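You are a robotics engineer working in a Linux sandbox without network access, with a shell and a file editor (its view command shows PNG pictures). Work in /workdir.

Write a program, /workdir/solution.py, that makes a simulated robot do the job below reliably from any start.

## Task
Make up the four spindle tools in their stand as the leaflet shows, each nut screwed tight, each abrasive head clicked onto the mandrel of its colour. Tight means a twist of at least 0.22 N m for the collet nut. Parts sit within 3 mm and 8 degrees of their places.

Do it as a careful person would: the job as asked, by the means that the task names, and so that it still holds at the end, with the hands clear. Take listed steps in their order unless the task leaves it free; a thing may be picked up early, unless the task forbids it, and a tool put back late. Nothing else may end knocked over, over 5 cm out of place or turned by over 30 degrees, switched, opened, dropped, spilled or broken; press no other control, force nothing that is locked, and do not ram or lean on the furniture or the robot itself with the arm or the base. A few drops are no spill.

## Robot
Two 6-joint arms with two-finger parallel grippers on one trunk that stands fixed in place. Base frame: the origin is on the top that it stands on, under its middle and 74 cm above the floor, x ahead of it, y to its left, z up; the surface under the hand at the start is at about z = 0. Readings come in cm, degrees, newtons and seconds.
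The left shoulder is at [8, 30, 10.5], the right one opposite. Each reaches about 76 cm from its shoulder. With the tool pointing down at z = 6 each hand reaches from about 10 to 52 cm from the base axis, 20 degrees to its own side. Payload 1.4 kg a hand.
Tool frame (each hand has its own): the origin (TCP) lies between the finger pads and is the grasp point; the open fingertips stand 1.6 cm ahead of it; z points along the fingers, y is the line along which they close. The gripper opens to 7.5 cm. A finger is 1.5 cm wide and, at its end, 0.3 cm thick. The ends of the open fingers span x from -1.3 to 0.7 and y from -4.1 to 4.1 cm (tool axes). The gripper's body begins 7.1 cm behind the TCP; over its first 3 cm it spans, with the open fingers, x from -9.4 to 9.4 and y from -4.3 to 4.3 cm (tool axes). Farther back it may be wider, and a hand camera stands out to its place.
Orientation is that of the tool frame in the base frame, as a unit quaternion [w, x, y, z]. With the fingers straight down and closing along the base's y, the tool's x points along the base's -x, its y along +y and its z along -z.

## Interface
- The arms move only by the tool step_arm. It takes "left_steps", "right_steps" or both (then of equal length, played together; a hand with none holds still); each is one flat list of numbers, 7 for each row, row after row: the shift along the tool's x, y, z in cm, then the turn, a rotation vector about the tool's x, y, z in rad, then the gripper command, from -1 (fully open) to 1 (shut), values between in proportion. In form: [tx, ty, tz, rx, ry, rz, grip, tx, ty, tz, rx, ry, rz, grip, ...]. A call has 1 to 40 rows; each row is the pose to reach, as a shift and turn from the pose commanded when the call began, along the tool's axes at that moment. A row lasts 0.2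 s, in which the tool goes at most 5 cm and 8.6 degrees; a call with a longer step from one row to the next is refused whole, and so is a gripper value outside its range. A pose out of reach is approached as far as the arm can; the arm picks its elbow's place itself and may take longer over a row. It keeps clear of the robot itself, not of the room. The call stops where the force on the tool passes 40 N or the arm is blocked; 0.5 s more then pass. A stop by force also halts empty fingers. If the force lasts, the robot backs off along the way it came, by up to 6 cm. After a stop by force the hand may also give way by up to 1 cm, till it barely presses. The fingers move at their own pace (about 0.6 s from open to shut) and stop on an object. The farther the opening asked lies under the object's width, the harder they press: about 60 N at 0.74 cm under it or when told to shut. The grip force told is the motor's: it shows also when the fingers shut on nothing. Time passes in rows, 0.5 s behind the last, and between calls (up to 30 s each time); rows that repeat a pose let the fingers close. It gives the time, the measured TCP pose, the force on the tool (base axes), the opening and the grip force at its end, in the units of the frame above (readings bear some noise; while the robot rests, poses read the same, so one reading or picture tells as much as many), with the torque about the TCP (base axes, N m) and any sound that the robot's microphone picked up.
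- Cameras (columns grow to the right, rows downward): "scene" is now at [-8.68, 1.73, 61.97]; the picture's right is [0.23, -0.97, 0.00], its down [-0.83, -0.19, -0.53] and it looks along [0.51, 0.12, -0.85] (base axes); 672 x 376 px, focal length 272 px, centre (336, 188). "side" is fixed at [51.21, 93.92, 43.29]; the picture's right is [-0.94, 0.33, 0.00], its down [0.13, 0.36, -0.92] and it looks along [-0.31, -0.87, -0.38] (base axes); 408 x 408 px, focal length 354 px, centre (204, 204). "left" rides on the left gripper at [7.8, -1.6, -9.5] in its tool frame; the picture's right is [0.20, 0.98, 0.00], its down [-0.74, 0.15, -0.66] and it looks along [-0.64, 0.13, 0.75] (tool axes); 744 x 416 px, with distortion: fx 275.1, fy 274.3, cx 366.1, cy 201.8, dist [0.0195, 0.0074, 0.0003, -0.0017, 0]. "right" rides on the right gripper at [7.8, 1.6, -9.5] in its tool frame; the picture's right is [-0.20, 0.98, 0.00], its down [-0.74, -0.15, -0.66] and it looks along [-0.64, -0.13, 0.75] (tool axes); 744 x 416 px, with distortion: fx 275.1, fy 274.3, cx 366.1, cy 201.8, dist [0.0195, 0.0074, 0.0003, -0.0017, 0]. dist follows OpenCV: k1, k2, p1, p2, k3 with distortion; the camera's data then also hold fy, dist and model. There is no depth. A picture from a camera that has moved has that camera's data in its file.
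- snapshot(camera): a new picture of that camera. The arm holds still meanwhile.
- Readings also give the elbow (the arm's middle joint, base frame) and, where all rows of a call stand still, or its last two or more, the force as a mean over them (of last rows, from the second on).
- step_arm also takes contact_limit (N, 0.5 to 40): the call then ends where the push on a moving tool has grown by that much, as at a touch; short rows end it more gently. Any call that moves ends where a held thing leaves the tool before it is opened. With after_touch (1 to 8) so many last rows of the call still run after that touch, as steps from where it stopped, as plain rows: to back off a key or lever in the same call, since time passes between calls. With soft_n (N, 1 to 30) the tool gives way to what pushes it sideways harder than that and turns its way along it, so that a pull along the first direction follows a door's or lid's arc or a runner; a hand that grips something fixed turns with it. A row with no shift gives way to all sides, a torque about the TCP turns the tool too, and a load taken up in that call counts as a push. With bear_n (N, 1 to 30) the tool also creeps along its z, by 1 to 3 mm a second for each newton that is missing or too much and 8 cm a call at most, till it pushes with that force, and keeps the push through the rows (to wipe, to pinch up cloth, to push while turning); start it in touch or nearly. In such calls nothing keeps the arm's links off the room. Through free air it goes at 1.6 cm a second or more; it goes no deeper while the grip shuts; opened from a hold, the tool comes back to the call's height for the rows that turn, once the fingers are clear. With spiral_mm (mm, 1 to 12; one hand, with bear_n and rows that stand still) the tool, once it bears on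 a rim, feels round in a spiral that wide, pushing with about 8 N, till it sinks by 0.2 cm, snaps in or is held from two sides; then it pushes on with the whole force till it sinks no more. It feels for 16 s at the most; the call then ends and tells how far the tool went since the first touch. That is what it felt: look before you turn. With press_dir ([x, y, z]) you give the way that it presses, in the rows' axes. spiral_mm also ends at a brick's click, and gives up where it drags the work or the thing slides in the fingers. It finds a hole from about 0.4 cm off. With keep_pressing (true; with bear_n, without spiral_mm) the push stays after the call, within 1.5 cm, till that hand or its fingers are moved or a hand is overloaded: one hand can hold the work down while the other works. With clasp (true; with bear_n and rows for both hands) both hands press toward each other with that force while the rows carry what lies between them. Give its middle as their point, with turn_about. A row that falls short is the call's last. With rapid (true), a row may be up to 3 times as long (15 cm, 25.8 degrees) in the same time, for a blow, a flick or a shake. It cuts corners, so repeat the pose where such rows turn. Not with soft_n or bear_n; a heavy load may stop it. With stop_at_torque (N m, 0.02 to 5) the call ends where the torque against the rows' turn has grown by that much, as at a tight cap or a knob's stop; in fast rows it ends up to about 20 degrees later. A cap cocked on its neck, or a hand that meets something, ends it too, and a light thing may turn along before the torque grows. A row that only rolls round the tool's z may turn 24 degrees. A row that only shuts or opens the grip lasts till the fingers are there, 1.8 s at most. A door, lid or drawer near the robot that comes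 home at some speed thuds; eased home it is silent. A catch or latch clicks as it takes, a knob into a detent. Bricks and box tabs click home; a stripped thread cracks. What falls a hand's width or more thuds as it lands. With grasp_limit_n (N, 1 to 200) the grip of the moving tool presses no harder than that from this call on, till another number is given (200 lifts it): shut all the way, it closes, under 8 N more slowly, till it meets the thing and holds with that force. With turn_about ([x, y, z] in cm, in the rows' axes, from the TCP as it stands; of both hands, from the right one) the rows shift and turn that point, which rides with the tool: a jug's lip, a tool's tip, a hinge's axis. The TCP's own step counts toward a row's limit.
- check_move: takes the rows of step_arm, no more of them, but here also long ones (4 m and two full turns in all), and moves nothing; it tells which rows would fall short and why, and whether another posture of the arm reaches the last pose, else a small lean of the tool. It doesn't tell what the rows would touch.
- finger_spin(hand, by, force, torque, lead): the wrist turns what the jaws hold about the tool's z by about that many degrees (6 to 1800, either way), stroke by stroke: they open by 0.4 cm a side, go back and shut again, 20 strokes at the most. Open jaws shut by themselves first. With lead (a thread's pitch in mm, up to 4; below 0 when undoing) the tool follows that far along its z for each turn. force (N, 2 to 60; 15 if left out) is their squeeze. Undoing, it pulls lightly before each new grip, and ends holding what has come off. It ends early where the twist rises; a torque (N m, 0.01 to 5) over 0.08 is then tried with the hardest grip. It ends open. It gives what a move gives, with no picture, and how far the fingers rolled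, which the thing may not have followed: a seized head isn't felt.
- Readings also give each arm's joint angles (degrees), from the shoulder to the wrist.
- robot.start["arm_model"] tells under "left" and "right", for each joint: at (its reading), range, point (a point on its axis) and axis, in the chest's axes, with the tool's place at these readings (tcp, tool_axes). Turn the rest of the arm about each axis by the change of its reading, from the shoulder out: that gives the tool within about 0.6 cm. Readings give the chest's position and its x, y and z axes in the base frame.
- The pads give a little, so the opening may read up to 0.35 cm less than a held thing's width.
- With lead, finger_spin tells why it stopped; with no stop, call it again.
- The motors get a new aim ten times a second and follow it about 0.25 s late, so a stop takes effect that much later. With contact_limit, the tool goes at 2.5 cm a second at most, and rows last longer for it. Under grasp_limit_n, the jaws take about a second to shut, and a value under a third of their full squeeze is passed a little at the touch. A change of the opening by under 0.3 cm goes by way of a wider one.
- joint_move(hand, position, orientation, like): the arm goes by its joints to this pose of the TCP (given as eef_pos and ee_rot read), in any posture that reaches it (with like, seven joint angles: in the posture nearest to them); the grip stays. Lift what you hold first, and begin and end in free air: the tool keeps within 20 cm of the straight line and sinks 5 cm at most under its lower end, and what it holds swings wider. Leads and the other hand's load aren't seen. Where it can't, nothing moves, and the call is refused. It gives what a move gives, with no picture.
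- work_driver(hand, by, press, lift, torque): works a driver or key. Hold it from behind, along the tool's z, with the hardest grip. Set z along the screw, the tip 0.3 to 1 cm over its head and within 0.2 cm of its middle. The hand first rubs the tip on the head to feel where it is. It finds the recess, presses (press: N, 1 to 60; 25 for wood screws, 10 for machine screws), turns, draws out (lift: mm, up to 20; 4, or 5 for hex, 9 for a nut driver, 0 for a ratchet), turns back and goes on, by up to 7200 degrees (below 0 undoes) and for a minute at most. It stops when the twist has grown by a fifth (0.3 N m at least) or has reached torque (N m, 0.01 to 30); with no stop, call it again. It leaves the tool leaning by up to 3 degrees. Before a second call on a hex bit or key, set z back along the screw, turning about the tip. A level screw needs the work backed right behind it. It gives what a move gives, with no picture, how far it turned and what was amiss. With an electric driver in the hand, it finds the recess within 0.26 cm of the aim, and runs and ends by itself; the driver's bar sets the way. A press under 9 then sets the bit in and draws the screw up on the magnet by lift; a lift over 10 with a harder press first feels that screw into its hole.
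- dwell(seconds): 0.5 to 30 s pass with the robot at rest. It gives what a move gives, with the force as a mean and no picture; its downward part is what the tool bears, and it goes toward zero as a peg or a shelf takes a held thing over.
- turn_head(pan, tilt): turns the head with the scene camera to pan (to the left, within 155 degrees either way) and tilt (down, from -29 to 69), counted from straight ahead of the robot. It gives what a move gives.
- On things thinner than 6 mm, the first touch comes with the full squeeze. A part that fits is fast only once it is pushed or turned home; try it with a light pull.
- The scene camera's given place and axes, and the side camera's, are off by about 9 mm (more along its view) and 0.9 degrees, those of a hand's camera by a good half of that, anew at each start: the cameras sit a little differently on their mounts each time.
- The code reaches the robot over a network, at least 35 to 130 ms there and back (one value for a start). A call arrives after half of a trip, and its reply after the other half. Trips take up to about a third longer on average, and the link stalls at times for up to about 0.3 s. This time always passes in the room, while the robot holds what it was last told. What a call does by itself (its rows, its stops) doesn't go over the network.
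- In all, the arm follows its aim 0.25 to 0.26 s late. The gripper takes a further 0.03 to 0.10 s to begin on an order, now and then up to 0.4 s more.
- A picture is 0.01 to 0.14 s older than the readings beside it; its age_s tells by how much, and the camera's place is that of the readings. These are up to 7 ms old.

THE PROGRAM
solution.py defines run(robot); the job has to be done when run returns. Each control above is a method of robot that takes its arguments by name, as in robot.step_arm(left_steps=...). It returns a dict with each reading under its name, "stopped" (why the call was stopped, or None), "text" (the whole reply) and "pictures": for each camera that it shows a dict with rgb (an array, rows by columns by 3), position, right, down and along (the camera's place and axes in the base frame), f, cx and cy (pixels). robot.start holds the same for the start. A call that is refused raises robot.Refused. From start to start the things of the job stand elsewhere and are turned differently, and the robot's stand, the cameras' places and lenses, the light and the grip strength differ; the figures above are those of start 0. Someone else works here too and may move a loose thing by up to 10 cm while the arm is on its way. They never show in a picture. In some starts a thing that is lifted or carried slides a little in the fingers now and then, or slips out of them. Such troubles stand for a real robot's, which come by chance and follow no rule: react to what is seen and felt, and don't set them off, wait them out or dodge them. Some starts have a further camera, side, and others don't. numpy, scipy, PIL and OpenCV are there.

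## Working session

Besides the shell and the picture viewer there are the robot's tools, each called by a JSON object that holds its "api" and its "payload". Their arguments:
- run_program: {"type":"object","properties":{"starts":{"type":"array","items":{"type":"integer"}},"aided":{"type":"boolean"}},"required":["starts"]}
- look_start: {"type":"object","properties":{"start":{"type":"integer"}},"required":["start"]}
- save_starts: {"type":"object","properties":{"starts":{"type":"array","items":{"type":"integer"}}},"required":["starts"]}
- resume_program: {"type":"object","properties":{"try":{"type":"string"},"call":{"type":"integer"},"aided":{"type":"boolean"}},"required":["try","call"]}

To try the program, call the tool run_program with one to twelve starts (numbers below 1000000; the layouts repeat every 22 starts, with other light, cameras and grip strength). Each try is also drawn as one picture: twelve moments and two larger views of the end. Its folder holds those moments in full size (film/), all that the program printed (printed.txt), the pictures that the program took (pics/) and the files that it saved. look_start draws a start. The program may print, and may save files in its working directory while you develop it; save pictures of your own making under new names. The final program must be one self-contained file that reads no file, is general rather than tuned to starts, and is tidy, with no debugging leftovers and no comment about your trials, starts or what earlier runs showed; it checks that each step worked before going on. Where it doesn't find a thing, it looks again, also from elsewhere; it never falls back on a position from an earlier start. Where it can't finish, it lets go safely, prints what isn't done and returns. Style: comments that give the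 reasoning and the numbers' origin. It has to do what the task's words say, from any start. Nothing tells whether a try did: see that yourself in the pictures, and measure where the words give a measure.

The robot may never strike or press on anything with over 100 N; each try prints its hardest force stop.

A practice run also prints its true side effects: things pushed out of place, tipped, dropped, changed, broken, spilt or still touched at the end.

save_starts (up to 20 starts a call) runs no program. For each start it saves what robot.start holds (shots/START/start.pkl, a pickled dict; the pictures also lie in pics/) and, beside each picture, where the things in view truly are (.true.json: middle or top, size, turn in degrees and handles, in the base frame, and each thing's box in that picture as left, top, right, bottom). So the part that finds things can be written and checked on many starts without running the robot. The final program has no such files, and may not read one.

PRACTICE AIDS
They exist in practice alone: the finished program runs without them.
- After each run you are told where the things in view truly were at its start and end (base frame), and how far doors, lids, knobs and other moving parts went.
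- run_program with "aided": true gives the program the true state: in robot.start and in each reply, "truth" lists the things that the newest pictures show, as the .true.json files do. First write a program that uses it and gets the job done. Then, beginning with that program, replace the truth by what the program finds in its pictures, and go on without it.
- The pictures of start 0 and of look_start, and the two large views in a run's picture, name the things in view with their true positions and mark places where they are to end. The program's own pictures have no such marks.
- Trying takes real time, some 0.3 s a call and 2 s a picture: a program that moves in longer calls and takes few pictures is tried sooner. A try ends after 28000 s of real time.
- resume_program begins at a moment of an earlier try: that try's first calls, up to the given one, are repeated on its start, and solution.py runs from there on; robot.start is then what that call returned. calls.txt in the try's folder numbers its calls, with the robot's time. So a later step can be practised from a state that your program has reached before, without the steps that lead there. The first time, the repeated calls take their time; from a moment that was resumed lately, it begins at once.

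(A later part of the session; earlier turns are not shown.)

```bash
cd /workdir; ls; wc -l src/*; cat build.sh go.sh lg.sh tr.sh
```

```text
at.py
build.sh
cal1.py
cal2.py
chk.py
crop.py
data.py
dbg.py
dev.py
dropsim.py
eng.py
exp
fing.py
go.sh
hard.py
hard2.py
ins.py
kfit.py
kin.py
leaf.py
leaf2.py
leaf3.py
lg.sh
lib.py
meas.py
mk.sh
mod.py
mont.py
ortho.py
pics
rep.py
replay.py
resurvey.py
rob.py
runs
self1.py
self2.py
self3.py
self4.py
self5.py
sfm.py
sfm2.py
shots
sim.py
slips.py
solution.py
src
start0
stiff.py
sub.py
sv2.py
tmp
top.py
tr.sh
up.py
   173 src/a_geometry.py
   243 src/b_models.py
   156 src/c_pictures.py
   291 src/d_world.py
   203 src/e_search.py
   247 src/f_planning.py
   104 src/g_motion.py
   220 src/h_survey.py
   336 src/i_handling.py
   330 src/j_job.py
  2303 total
#!/bin/sh
# build.sh [extra files]: lib.py = all of src; solution.py = lib + extras
cd /workdir; cat src/*.py > lib.py; cat lib.py "$@" > solution.py
#!/bin/sh
# go.sh [run call]: solution.py with tracing; with arguments, set to resume from that checkpoint
cd /workdir; ./build.sh dev.py exp/trace.py
[ -n "$1" ] && echo "RESUME=('$1',$2)" >> solution.py
python -c "import ast;ast.parse(open('solution.py').read())"
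#!/bin/sh
# lg.sh run: the log without the picture lines
grep -v '^  \[[0-9]*\] \(left\|right\|scene\|side\)' /workdir/runs/$1/log.txt | sed -e "s/the force on the tool changed by as much as was asked; the commanded pose now lies on the row's line, as far along as the tool got/TOUCH/g" | cut -c1-${2:-260}
#!/bin/sh
# tr.sh run from to [width]: log lines between two call numbers
./lg.sh $1 ${4:-200} | awk -v a=$2 -v b=$3 '{ if (match($0,/\[[0-9]+/) && RSTART<12) n=substr($0,RSTART+1,RLENGTH-1)+0; if (n>=a && n<=b) print }' | grep -v '^CHECKPOINT\|^STOCK' | sed -e 's/  tries.*//; s/ tries.*//; s/ cpu[0-9.]*$//'
```

```bash
cd /workdir; cat src/a_geometry.py src/b_models.py
```

```text
import copy
import itertools
from types import SimpleNamespace

import cv2
import numpy as np
from scipy.spatial import ConvexHull
from scipy.spatial.transform import Rotation

# ---------------------------------------------------------------------------------------------
# Geometry. Lengths are in cm, angles in rad, poses are 4 x 4 matrices (or stacks of them).
# ---------------------------------------------------------------------------------------------

DEG = np.pi / 180
X, Y, Z = 0, 1, 2
UP = np.array([0., 0., 1.])


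def norm(v):
    return np.linalg.norm(v, axis=-1)


def unit(v):
    return v / (norm(v)[..., None] + 1e-12)


def shift(v):
    v = np.asarray(v, float)
    pose = np.tile(np.eye(4), v.shape[:-1] + (1, 1))
    pose[..., :3, 3] = v
    return pose


def turn(axis, angle):
    angle = np.asarray(angle, float)
    pose = np.tile(np.eye(4), angle.shape + (1, 1))
    i, j = (axis + 1) % 3, (axis + 2) % 3
    pose[..., i, i] = pose[..., j, j] = np.cos(angle)
    pose[..., j, i] = np.sin(angle)
    pose[..., i, j] = -np.sin(angle)
    return pose


def as_pose(step):
    """The pose for a shift and a rotation vector, six numbers."""
    step = np.asarray(step, float)
    pose = shift(step[..., :3])
    pose[..., :3, :3] = Rotation.from_rotvec(step[..., 3:]).as_matrix()
    return pose


def as_step(pose):
    return np.concatenate([place(pose), Rotation.from_matrix(pose[..., :3, :3]).as_rotvec()], -1)


def place(pose):
    return pose[..., :3, 3]


def axis_of(pose, axis=Z):
    return pose[..., :3, axis]


def inverse(pose):
    return np.linalg.inv(pose)


def carry(pose, points):
    return points @ np.swapaxes(pose[..., :3, :3], -1, -2) + place(pose)[..., None, :]


def nudged(pose, step):
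    """The pose shifted, and turned about its own origin, along the axes that it is given in."""
    out = as_pose(step) @ shift(-place(pose)) @ pose
    out[..., :3, 3] += place(pose)
    return out


def laid_on(pose, other):
    """The pose brought to the other's origin and z axis by the least turn."""
    across = np.cross(axis_of(pose), axis_of(other))
    angle = np.arctan2(norm(across), axis_of(pose) @ axis_of(other))
    return nudged(pose, np.r_[place(other) - place(pose), unit(across) * angle])


def tilt_of(pose):
    return np.arccos(np.clip(pose[..., Z, Z], -1, 1))


def heading_of(pose):
    return np.arctan2(pose[..., Y, X], pose[..., X, X])


def twists(origin, axes=np.eye(3)):
    """How unit shifts along, and turns about, three axes at an origin move space (6 x 6)."""
    return np.block([[axes, np.cross(origin, axes.T).T], [np.zeros((3, 3)), axes]])


def grid(*ranges):
    return [a.ravel() for a in np.meshgrid(*ranges, indexing='ij')]


# ---------------------------------------------------------------------------------------------
# The arm. Link lengths and joint ranges are those of robot.start["arm_model"], with the zeros
# and signs of the joints chosen so that one chain serves both arms.
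# ---------------------------------------------------------------------------------------------

BASES = {'left': (6., 30., 0.), 'right': (6., -30., 0.)}
UPPER_ARM, FOREARM, FOREARM_RISE, WRIST = 26.4, 24.5, 6., 7.4
LINKS = shift([(0, 0, 0), (2, 0, 10.5), (0, 0, UPPER_ARM), (FOREARM, 0, FOREARM_RISE),
               (0, 0, -WRIST), (0, 0, 0)])
JOINT_AXES = (Z, Y, Y, Y, X, Z)
JOINT_LOW = np.array([-148, -88, -88, -178, -88, -118]) * DEG
JOINT_HIGH = np.array([148, 118, 85, -2, 88, 118]) * DEG
DOWN = turn(Y, np.pi)                       # a tool that points straight down
WRIST_TO_TOOL = DOWN @ shift((4.4, 0, 16.63))


def chain(joints):
    """The frames of the six joints and of the tool, from the arm's own base."""
    frames, frame = [], np.eye(4)
    for k, axis in enumerate(JOINT_AXES):
        frame = frame @ LINKS[k] @ turn(axis, joints[..., k])
        frames.append(frame)
    return np.stack(frames + [frame @ WRIST_TO_TOOL], -3)


def solve_chain(tool):
    """The joints for a tool pose, elbow up; NaN where the wrist is out of reach."""
    wrist = tool @ inverse(WRIST_TO_TOOL)
    x, y, z = np.moveaxis(place(wrist), -1, 0)
    swing = np.arctan2(y, x)
    m = turn(Z, -swing) @ wrist
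    pitch = np.arctan2(m[..., X, Z], m[..., Z, Z])
    out = np.hypot(x, y) - LINKS[1, X, 3] + WRIST * np.sin(pitch)
    up = z - LINKS[1, Z, 3] + WRIST * np.cos(pitch)
    span = np.hypot(out, up)
    cosine = (span**2 + UPPER_ARM**2 - FOREARM**2 - FOREARM_RISE**2) / (2 * span * UPPER_ARM)
    shoulder = np.arctan2(out, up) - np.arccos(np.where(abs(cosine) < 1, cosine, np.nan))
    fore = np.arctan2(out - UPPER_ARM * np.sin(shoulder), up - UPPER_ARM * np.cos(shoulder))
    fore = (fore - np.arctan2(FOREARM, FOREARM_RISE) + np.pi) % (2 * np.pi) - np.pi
    return np.stack([swing, shoulder, fore - shoulder, pitch - fore,
                     -np.arcsin(np.clip(m[..., Y, Z], -1, 1)),
                     np.arctan2(m[..., Y, X], m[..., Y, Y])], -1)


def joint_room(joints):
    """How far the tightest joint is from its stop; negative out of reach."""
    return np.nan_to_num(np.minimum(joints - JOINT_LOW, JOINT_HIGH - joints).min(-1), nan=-1)


def joint_twists(frames):
    """How a unit turn of each joint moves space, one joint a row."""
    axes = np.stack([axis_of(frames[..., k, :, :], a) for k, a in enumerate(JOINT_AXES)], -2)
    return np.concatenate([np.cross(place(frames)[..., :6, :], axes), axes], -1)


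def tip_moves(frames):
    """How a unit turn of each joint shifts the TCP: 3 x 6."""
    moves = joint_twists(frames)
    return (moves[:, :3] + np.cross(moves[:, 3:], place(frames[6]))).T


def gravity_torque(frames):
    """The torque on each joint in kg m, from rough masses at the elbow, wrist and hand."""
    moves, torque = joint_twists(frames), 0
    for k, mass, centre in ((2, 1., (0, 0, 0)), (3, 1.2, (0, 0, 0)), (6, 1., (-3.5, 0, -11))):
        point = carry(frames[..., k, :, :], np.array([centre], float))
        rise = (moves[..., :3] + np.cross(moves[..., 3:], point))[..., Z]
        torque = torque + mass * rise * (np.arange(6) < k) / 100
    return torque


# ---------------------------------------------------------------------------------------------
# Colours. A pixel is divided by the table's colour in the same picture, which takes out the
# light and the camera's cast. Its three features are log brightness, red - green and
# blue - green, the last two compressed so that near-greys stay apart.
# ---------------------------------------------------------------------------------------------

# Mean and spread of the three features, measured on pictures of each material.
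COLOURS = {
    'table':  ((0.00, 0.00, 0.00), (0.22, 0.25, 0.30)),
    'blue':   ((-0.70, -2.10, 2.70), (0.30, 0.30, 0.25)),
    'hole':   ((-2.00, -2.00, 2.50), (0.60, 0.80, 0.70)),
    'grey':   ((-0.15, -0.90, 1.90), (0.25, 0.35, 0.25)),
    'rail':   ((-0.95, -0.50, 1.80), (0.25, 0.45, 0.35)),
    'white':  ((0.15, -0.50, 1.30), (0.30, 0.40, 0.45)),
    'paper':  ((0.15, -0.25, 1.15), (0.28, 0.30, 0.35)),
    'wall':   ((0.00, -0.80, 1.65), (0.28, 0.35, 0.35)),
    'red':    ((-0.55, 3.70, 0.00), (0.40, 0.35, 1.00)),
    'azure':  ((-0.45, -2.20, 3.10), (0.45, 0.50, 0.35)),
    'yellow': ((-0.45, 2.30, -3.50), (0.35, 0.40, 0.30)),
    'shade':  ((-0.50, 0.00, 0.00), (0.40, 0.45, 0.60)),
    'steel':  ((-0.40, -0.40, 1.30), (0.40, 0.55, 0.70)),
    'black':  ((-1.20, -0.20, 1.40), (0.40, 0.60, 0.75)),
    'brass':  ((-0.60, 2.30, -3.00), (0.35, 0.35, 0.35)),
    'brown':  ((-0.95, 2.90, -1.10), (0.45, 0.30, 0.60)),
    'felt':   ((0.00, 0.00, 0.00), (0.22, 0.25, 0.30)),     # just the table's colour
    'maroon': ((-0.50, 2.70, 1.80), (0.25, 0.25, 0.35)),
    'bore':   ((-1.00, -0.70, 1.80), (0.70, 0.55, 0.50)),
    'finger': ((-1.00, -0.20, 1.30), (0.45, 0.55, 0.70)),
    'robot':  ((0.00, 0.00, 0.00), (9.00, 9.00, 9.00)),     # anything; never used as evidence
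    'room':   ((0.00, 0.00, 0.00), (9.00, 9.00, 9.00)),     # anything beyond the table's edges
}
MATERIAL = SimpleNamespace(**{name: k for k, name in enumerate(COLOURS)})
BINS = 36                                                   # 36 ** 3 cells fit in 16 bits
FEATURE_LOW, FEATURE_HIGH = np.array([-3., -4.3, -4.3]), np.array([1., 4.3, 4.3])


def colour_features(relative):
    light = relative.mean(-1, keepdims=True) + .05
    tint = (relative[..., [0, 2]] - relative[..., [1]]) / light
    return np.concatenate([np.log(light / 1.05), np.arcsinh(tint / .05)], -1)


def colour_cells(relative):
    scaled = (colour_features(relative) - FEATURE_LOW) / (FEATURE_HIGH - FEATURE_LOW)
    cell = np.clip(scaled * BINS, 0, BINS - 1).astype(np.uint16)
    return (cell[..., 0] * BINS + cell[..., 1]) * BINS + cell[..., 2]


def colour_odds():
    """For each material and colour cell, the log odds against a colour drawn at random."""
    cells = np.stack(grid(*[(np.arange(BINS) + .5) / BINS] * 3), -1)
    features = FEATURE_LOW + cells * (FEATURE_HIGH - FEATURE_LOW)
    odds = np.array([(1 + (((features - mean) / spread) ** 2).sum(1) / 8) ** -5.5
                     for mean, spread in COLOURS.values()])     # Student's t: glints and blur
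    return np.log(1 + odds / odds.mean(1, keepdims=True)).astype(np.float32)


ODDS = colour_odds()
ODDS[MATERIAL.room] = 2.5                   # half a good match: the room may look like a part


# ---------------------------------------------------------------------------------------------
# Shapes, each a union of convex solids. All sizes were measured by fitting these very models
# to close pictures; they are good to about half a millimetre.
# ---------------------------------------------------------------------------------------------

class Solid:
    def __init__(self, points, material):
        self.points, self.material = np.array(points, float), getattr(MATERIAL, material)
        hull = ConvexHull(self.points)
        _, first, face = np.unique(hull.equations.round(4) + 0., axis=0,
                                   return_index=True, return_inverse=True)
        face = face.ravel()
        self.planes = hull.equations[first]
        self.ball = ball_round(self.points)
        mine, corner = np.nonzero(face[:, None] < face[hull.neighbors])
        ends = hull.simplices[mine[:, None], (corner[:, None] + [1, 2]) % 3]
        self.edges = self.points[ends]
        self.flanks = self.planes[np.c_[face[mine], face[hull.neighbors[mine, corner]]], :3]


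class Shape:
    def __init__(self, *solids):
        self.solids = solids
        self.points = np.vstack([s.points for s in solids])
        self.edges = np.vstack([s.edges for s in solids])
        self.flanks = np.vstack([s.flanks for s in solids])
        self.sharp = (self.flanks[:, 0] * self.flanks[:, 1]).sum(1) < np.cos(28 * DEG)
        self.ball = ball_round(self.points)
        self.height, self.radius = self.points[:, Z].max(), norm(self.points[:, :2]).max()
        self.probes = None


def ball_round(points):
    centre = (points.min(0) + points.max(0)) / 2
    return centre, norm(points - centre).max()


def box(xs, ys, zs, material):
    return Solid(list(itertools.product(xs, ys, zs)), material)


def lathe(profile, material, x=0., y=0., sides=24):
    """A turned solid from (radius, height) pairs; the polygon has the circle's mean radius."""
    angles = np.arange(sides) * 2 * np.pi / sides
    ring = (1 + (np.pi / sides) ** 2 / 3) * np.c_[np.cos(angles), np.sin(angles)]
    return Solid([(x + r * c, y + r * s, z) for r, z in profile for c, s in ring], material)


def spot(radius, z, material, x=0., y=0.):
    """The mouth of a hole, drawn as a thin disc."""
    return lathe([(radius, z - .01), (radius, z + .005)], material, x, y)


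STAND_TOP = 6.
STATIONS = (10.8, 3.6, -3.6, -10.8)         # the holes along the stand, from left to right
LABEL_COLOURS = ('white', 'red', 'azure', 'yellow')
RACK_SLOTS, RACK_FLOOR = (6.75, 2.25, -2.25, -6.75), .4
FLANGE_LOW, FLANGE_HIGH, CHUCK_TOP = 4.65, 6.17, 9.6


def stand_shape(labels):
    depth = (-3.18, 3.18)
    solids = [box(depth, (-15, 15), (5.5, STAND_TOP), 'grey'),
              box((-3.18, -2.9), (-15, 15), (2.15, STAND_TOP), 'grey')]
    for side in (-1, 1):
        rail = ((1.98, STAND_TOP), (1.98, 6.4), (2.2, 6.7), (3., 6.7), (3., STAND_TOP))
        solids += [Solid([(side * x, y, z) for x, z in rail for y in (-14.5, 14.5)], 'rail'),
                   box(depth, (side * 14.23, side * 15), (0, STAND_TOP), 'grey'),
                   box(depth, (side * 14.23, side * 17.2), (0, .4), 'grey')]
        solids += [lathe([(.52, .4), (.52, .75)], 'rail', x, side * 16.2, 8) for x in (-2, 2)]
    for y, colour in zip(STATIONS, labels):
        solids += [spot(1.6, STAND_TOP, 'shade', 0, y),
                   box((-3.19, -3.17), (y - 3.25, y + 3.25), (2.94, 5.1), colour)]
    return Shape(*solids)


def strip_shape(half_width, half_length, pegs):
    return Shape(box((-half_width, half_width), (-half_length, half_length), (0, .78), 'blue'),
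                 *[lathe([(.27, .78), (.27, 1.47)], 'steel', 0, y, 8) for y in pegs])


def chuck_shape():
    """The flange is a disc of radius 2.3 with flats 1.9 from the axis, facing along x."""
    arc = np.linspace(-1, 1, 9) * np.arcsin(1.9 / 2.3)
    flange = [(2.3 * np.sin(a), side * 2.3 * np.cos(a), z)
              for side in (-1, 1) for a in arc for z in (FLANGE_LOW, FLANGE_HIGH)]
    return Shape(lathe([(.84, 0), (1.55, FLANGE_LOW)], 'steel'), Solid(flange, 'black'),
                 lathe([(1.6, FLANGE_HIGH), (1.6, CHUCK_TOP)], 'steel'),
                 spot(1.3, CHUCK_TOP, 'bore'))


def mandrel_shape(colour):
    return Shape(lathe([(.49, 0), (.49, 7.2)], colour),
                 lathe([(.36, 7.2), (.36, 8), (.25, 8.22), (.1, 8.3)], 'steel', sides=12))


def finger_shape(side):
    """A finger in the tool's axes, its pad in the plane y = 0."""
    def section(z, front, back, inner, outer, back_outer):
        return [(front, side * inner, z), (front, side * outer, z),
                (back, side * inner, z), (back, side * back_outer, z)]
    knuckle = section(-.64, .55, -2.51, .02, .65, .33)
    tip = section(1.66, .56, -.44, 0, .31, .31) + section(1.39, .5, -.82, 0, .31, .31)
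    root = section(-5.26, .56, -7.02, .43, 2.53, 2.53) + section(-6, .56, -7.5, .43, 2.5, 2.5)
    heel = section(-3.2, -4.8, -5.2, .4, 1.6, 1.6) + section(-5, -5, -9.7, .3, 2.5, 2.6)
    return Shape(Solid(tip + knuckle, 'finger'), Solid(knuckle + root, 'finger'),
                 Solid(heel + section(-6, -5, -9.7, .3, 2.5, 2.6), 'robot'))


SHAPES = {
    'stand': stand_shape(LABEL_COLOURS),
    'leaflet': Shape(Solid([(x + thick, y, z) for x, z in ((-.3, 0), (14.85, 26.3))     # A3, leaning 30 degrees
                            for y in (-21, 21) for thick in (0, .15)], 'paper')),
    'block': Shape(box((-6.5, 6.5), (-6.5, 6.5), (0, 5.17), 'blue'),
                   *[spot(1.65, 5.17, 'hole', x, y) for x in (-3.6, 3.6) for y in (-3.6, 3.6)]),
    'rack': Shape(box((-1.8, 1.8), (-9, 9), (0, 2.96), 'blue')),
    'long strip': strip_shape(2, 10.5, (-7.8, 0, 7.8)),
    'short strip': strip_shape(1.8, 9, RACK_SLOTS),
    'chuck': chuck_shape(),
    'collet': Shape(lathe([(.91, 0), (1.19, 1.2), (1.19, 3.1), (1.05, 3.3)], 'brass'),
                    spot(.6, 3.3, 'bore')),
    'nut': Shape(lathe([(2.11, 0), (2.11, 1.81), (1.8, 2.3)], 'black'), spot(.58, 2.3, 'bore')),
    'router bit': Shape(lathe([(.49, 0), (.49, 8.9), (.4, 9)], 'steel')),
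    'red mandrel': mandrel_shape('red'),
    'blue mandrel': mandrel_shape('azure'),
    'yellow mandrel': mandrel_shape('yellow'),
    'flap wheel': Shape(lathe([(1, 0), (1, 1.48)], 'red'),
                        lathe([(2.18, 1.48), (2.18, 3.75)], 'brown'), spot(.88, 3.8, 'red')),
    'felt bob': Shape(lathe([(1.05, 0), (1.05, 1.38)], 'azure'),
                      lathe([(1.6, 1.38), (1.6, 3.5), (1.15, 4.4), (.5, 5)], 'felt')),
    'disc pad': Shape(lathe([(1, 0), (1, 1.7)], 'yellow'),
                      lathe([(1, 1.7), (2.5, 2.34), (2.5, 2.5)], 'yellow'),
                      lathe([(2.5, 2.5), (2.5, 3)], 'maroon')),
}
LANDMARKS = ('stand', 'block', 'rack', 'long strip', 'short strip')
SHANKS = {'white': 'router bit', 'red': 'red mandrel', 'azure': 'blue mandrel', 'yellow': 'yellow mandrel'}
HEADS = {'red': 'flap wheel', 'azure': 'felt bob', 'yellow': 'disc pad'}
ROUND = ('collet', 'nut', *SHANKS.values(), *HEADS.values())
FINGERS = {side: finger_shape(side) for side in (-1, 1)}

# The rest of the robot, roughly and a little large: it only hides things. One shape a frame.
LIMBS = {
    0: Shape(lathe([(5, 0), (5, 14)], 'robot', 1, 0, 8)),
    1: Shape(box((-3.6, 3.6), (-4.2, 4.2), (-4, 30), 'robot')),
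    2: Shape(box((-3.5, 28), (-4.2, 4.2), (-3, 9.5), 'robot')),
    3: Shape(box((-4, 4), (-4.5, 4.5), (-11, 4), 'robot'), box((3, 9.8), (-4, 4), (-10.6, -2.8), 'robot')),
    6: Shape(box((-9.8, 1.1), (-6.5, 6.5), (-9, -5.4), 'robot'),
             box((-9.6, -.8), (-3.6, 3.6), (-18, -9), 'robot')),
}
STALK = Shape(box((-2, 10), (-3.2, 3.2), (-13, -9), 'robot'))
FOOTINGS = Shape(Solid([(x + dx, dy, z) for x, z in ((0, 0), (-12, 50))       # the head's mast
                        for dx in (-2.5, 2.5) for dy in (-2.3, 2.3)], 'robot'),
                 lathe([(5.8, 0), (5.8, 4), (3.5, 10)], 'robot', sides=12),
                 *[box((x - 4.2, x + 4.2), (y - 10.2, y + 10.2), (0, .6), 'robot')
                   for x, y, _ in BASES.values()])

# The robot will not move a hand into these parts of itself, margins included. Their sizes were
# mapped with check_move: mast and base plates in the base frame, the rest in an arm's frames.
KEEP_OUT = Shape(Solid([(x + dx, dy, z) for x, z in ((0, 0), (-12, 50))
                        for dx in (-3.7, 3.7) for dy in (-1.7, 1.7)], 'robot'),
                 lathe([(5.8, 0), (5.8, 5.2)], 'robot', sides=12), lathe([(3.6, 0), (3.6, 10)], 'robot', sides=12),
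                 *[box((x - 4.3, x + 4.3), (y - 11.2, y + 11.2), (0, 6.1), 'robot') for x, y, _ in BASES.values()])
OWN_LIMBS = {0: Shape(box((-5, 5.7), (-3.6, 3.6), (6, 13.8), 'robot')),
             1: Shape(box((-4, 4.5), (-2.1, 2.1), (-3.7, 28), 'robot'))}


class Body:
    """A shape at a pose: in the base frame, or in the tool frame of the arm that holds it."""

    def __init__(self, kind, pose, shape=None, holder=None):
        self.kind, self.pose, self.holder = kind, pose, holder
        self.shape = shape or SHAPES[kind]

    def nudge(self, step):
        moved = nudged(self.pose, step)
        # Pictures say nothing of how a round part is turned about its axis.
        self.pose = laid_on(self.pose, moved) if self.kind in ROUND else moved

    def middle(self, pose=None):
        return carry(self.pose if pose is None else pose, self.shape.ball[0][None])[0]
```

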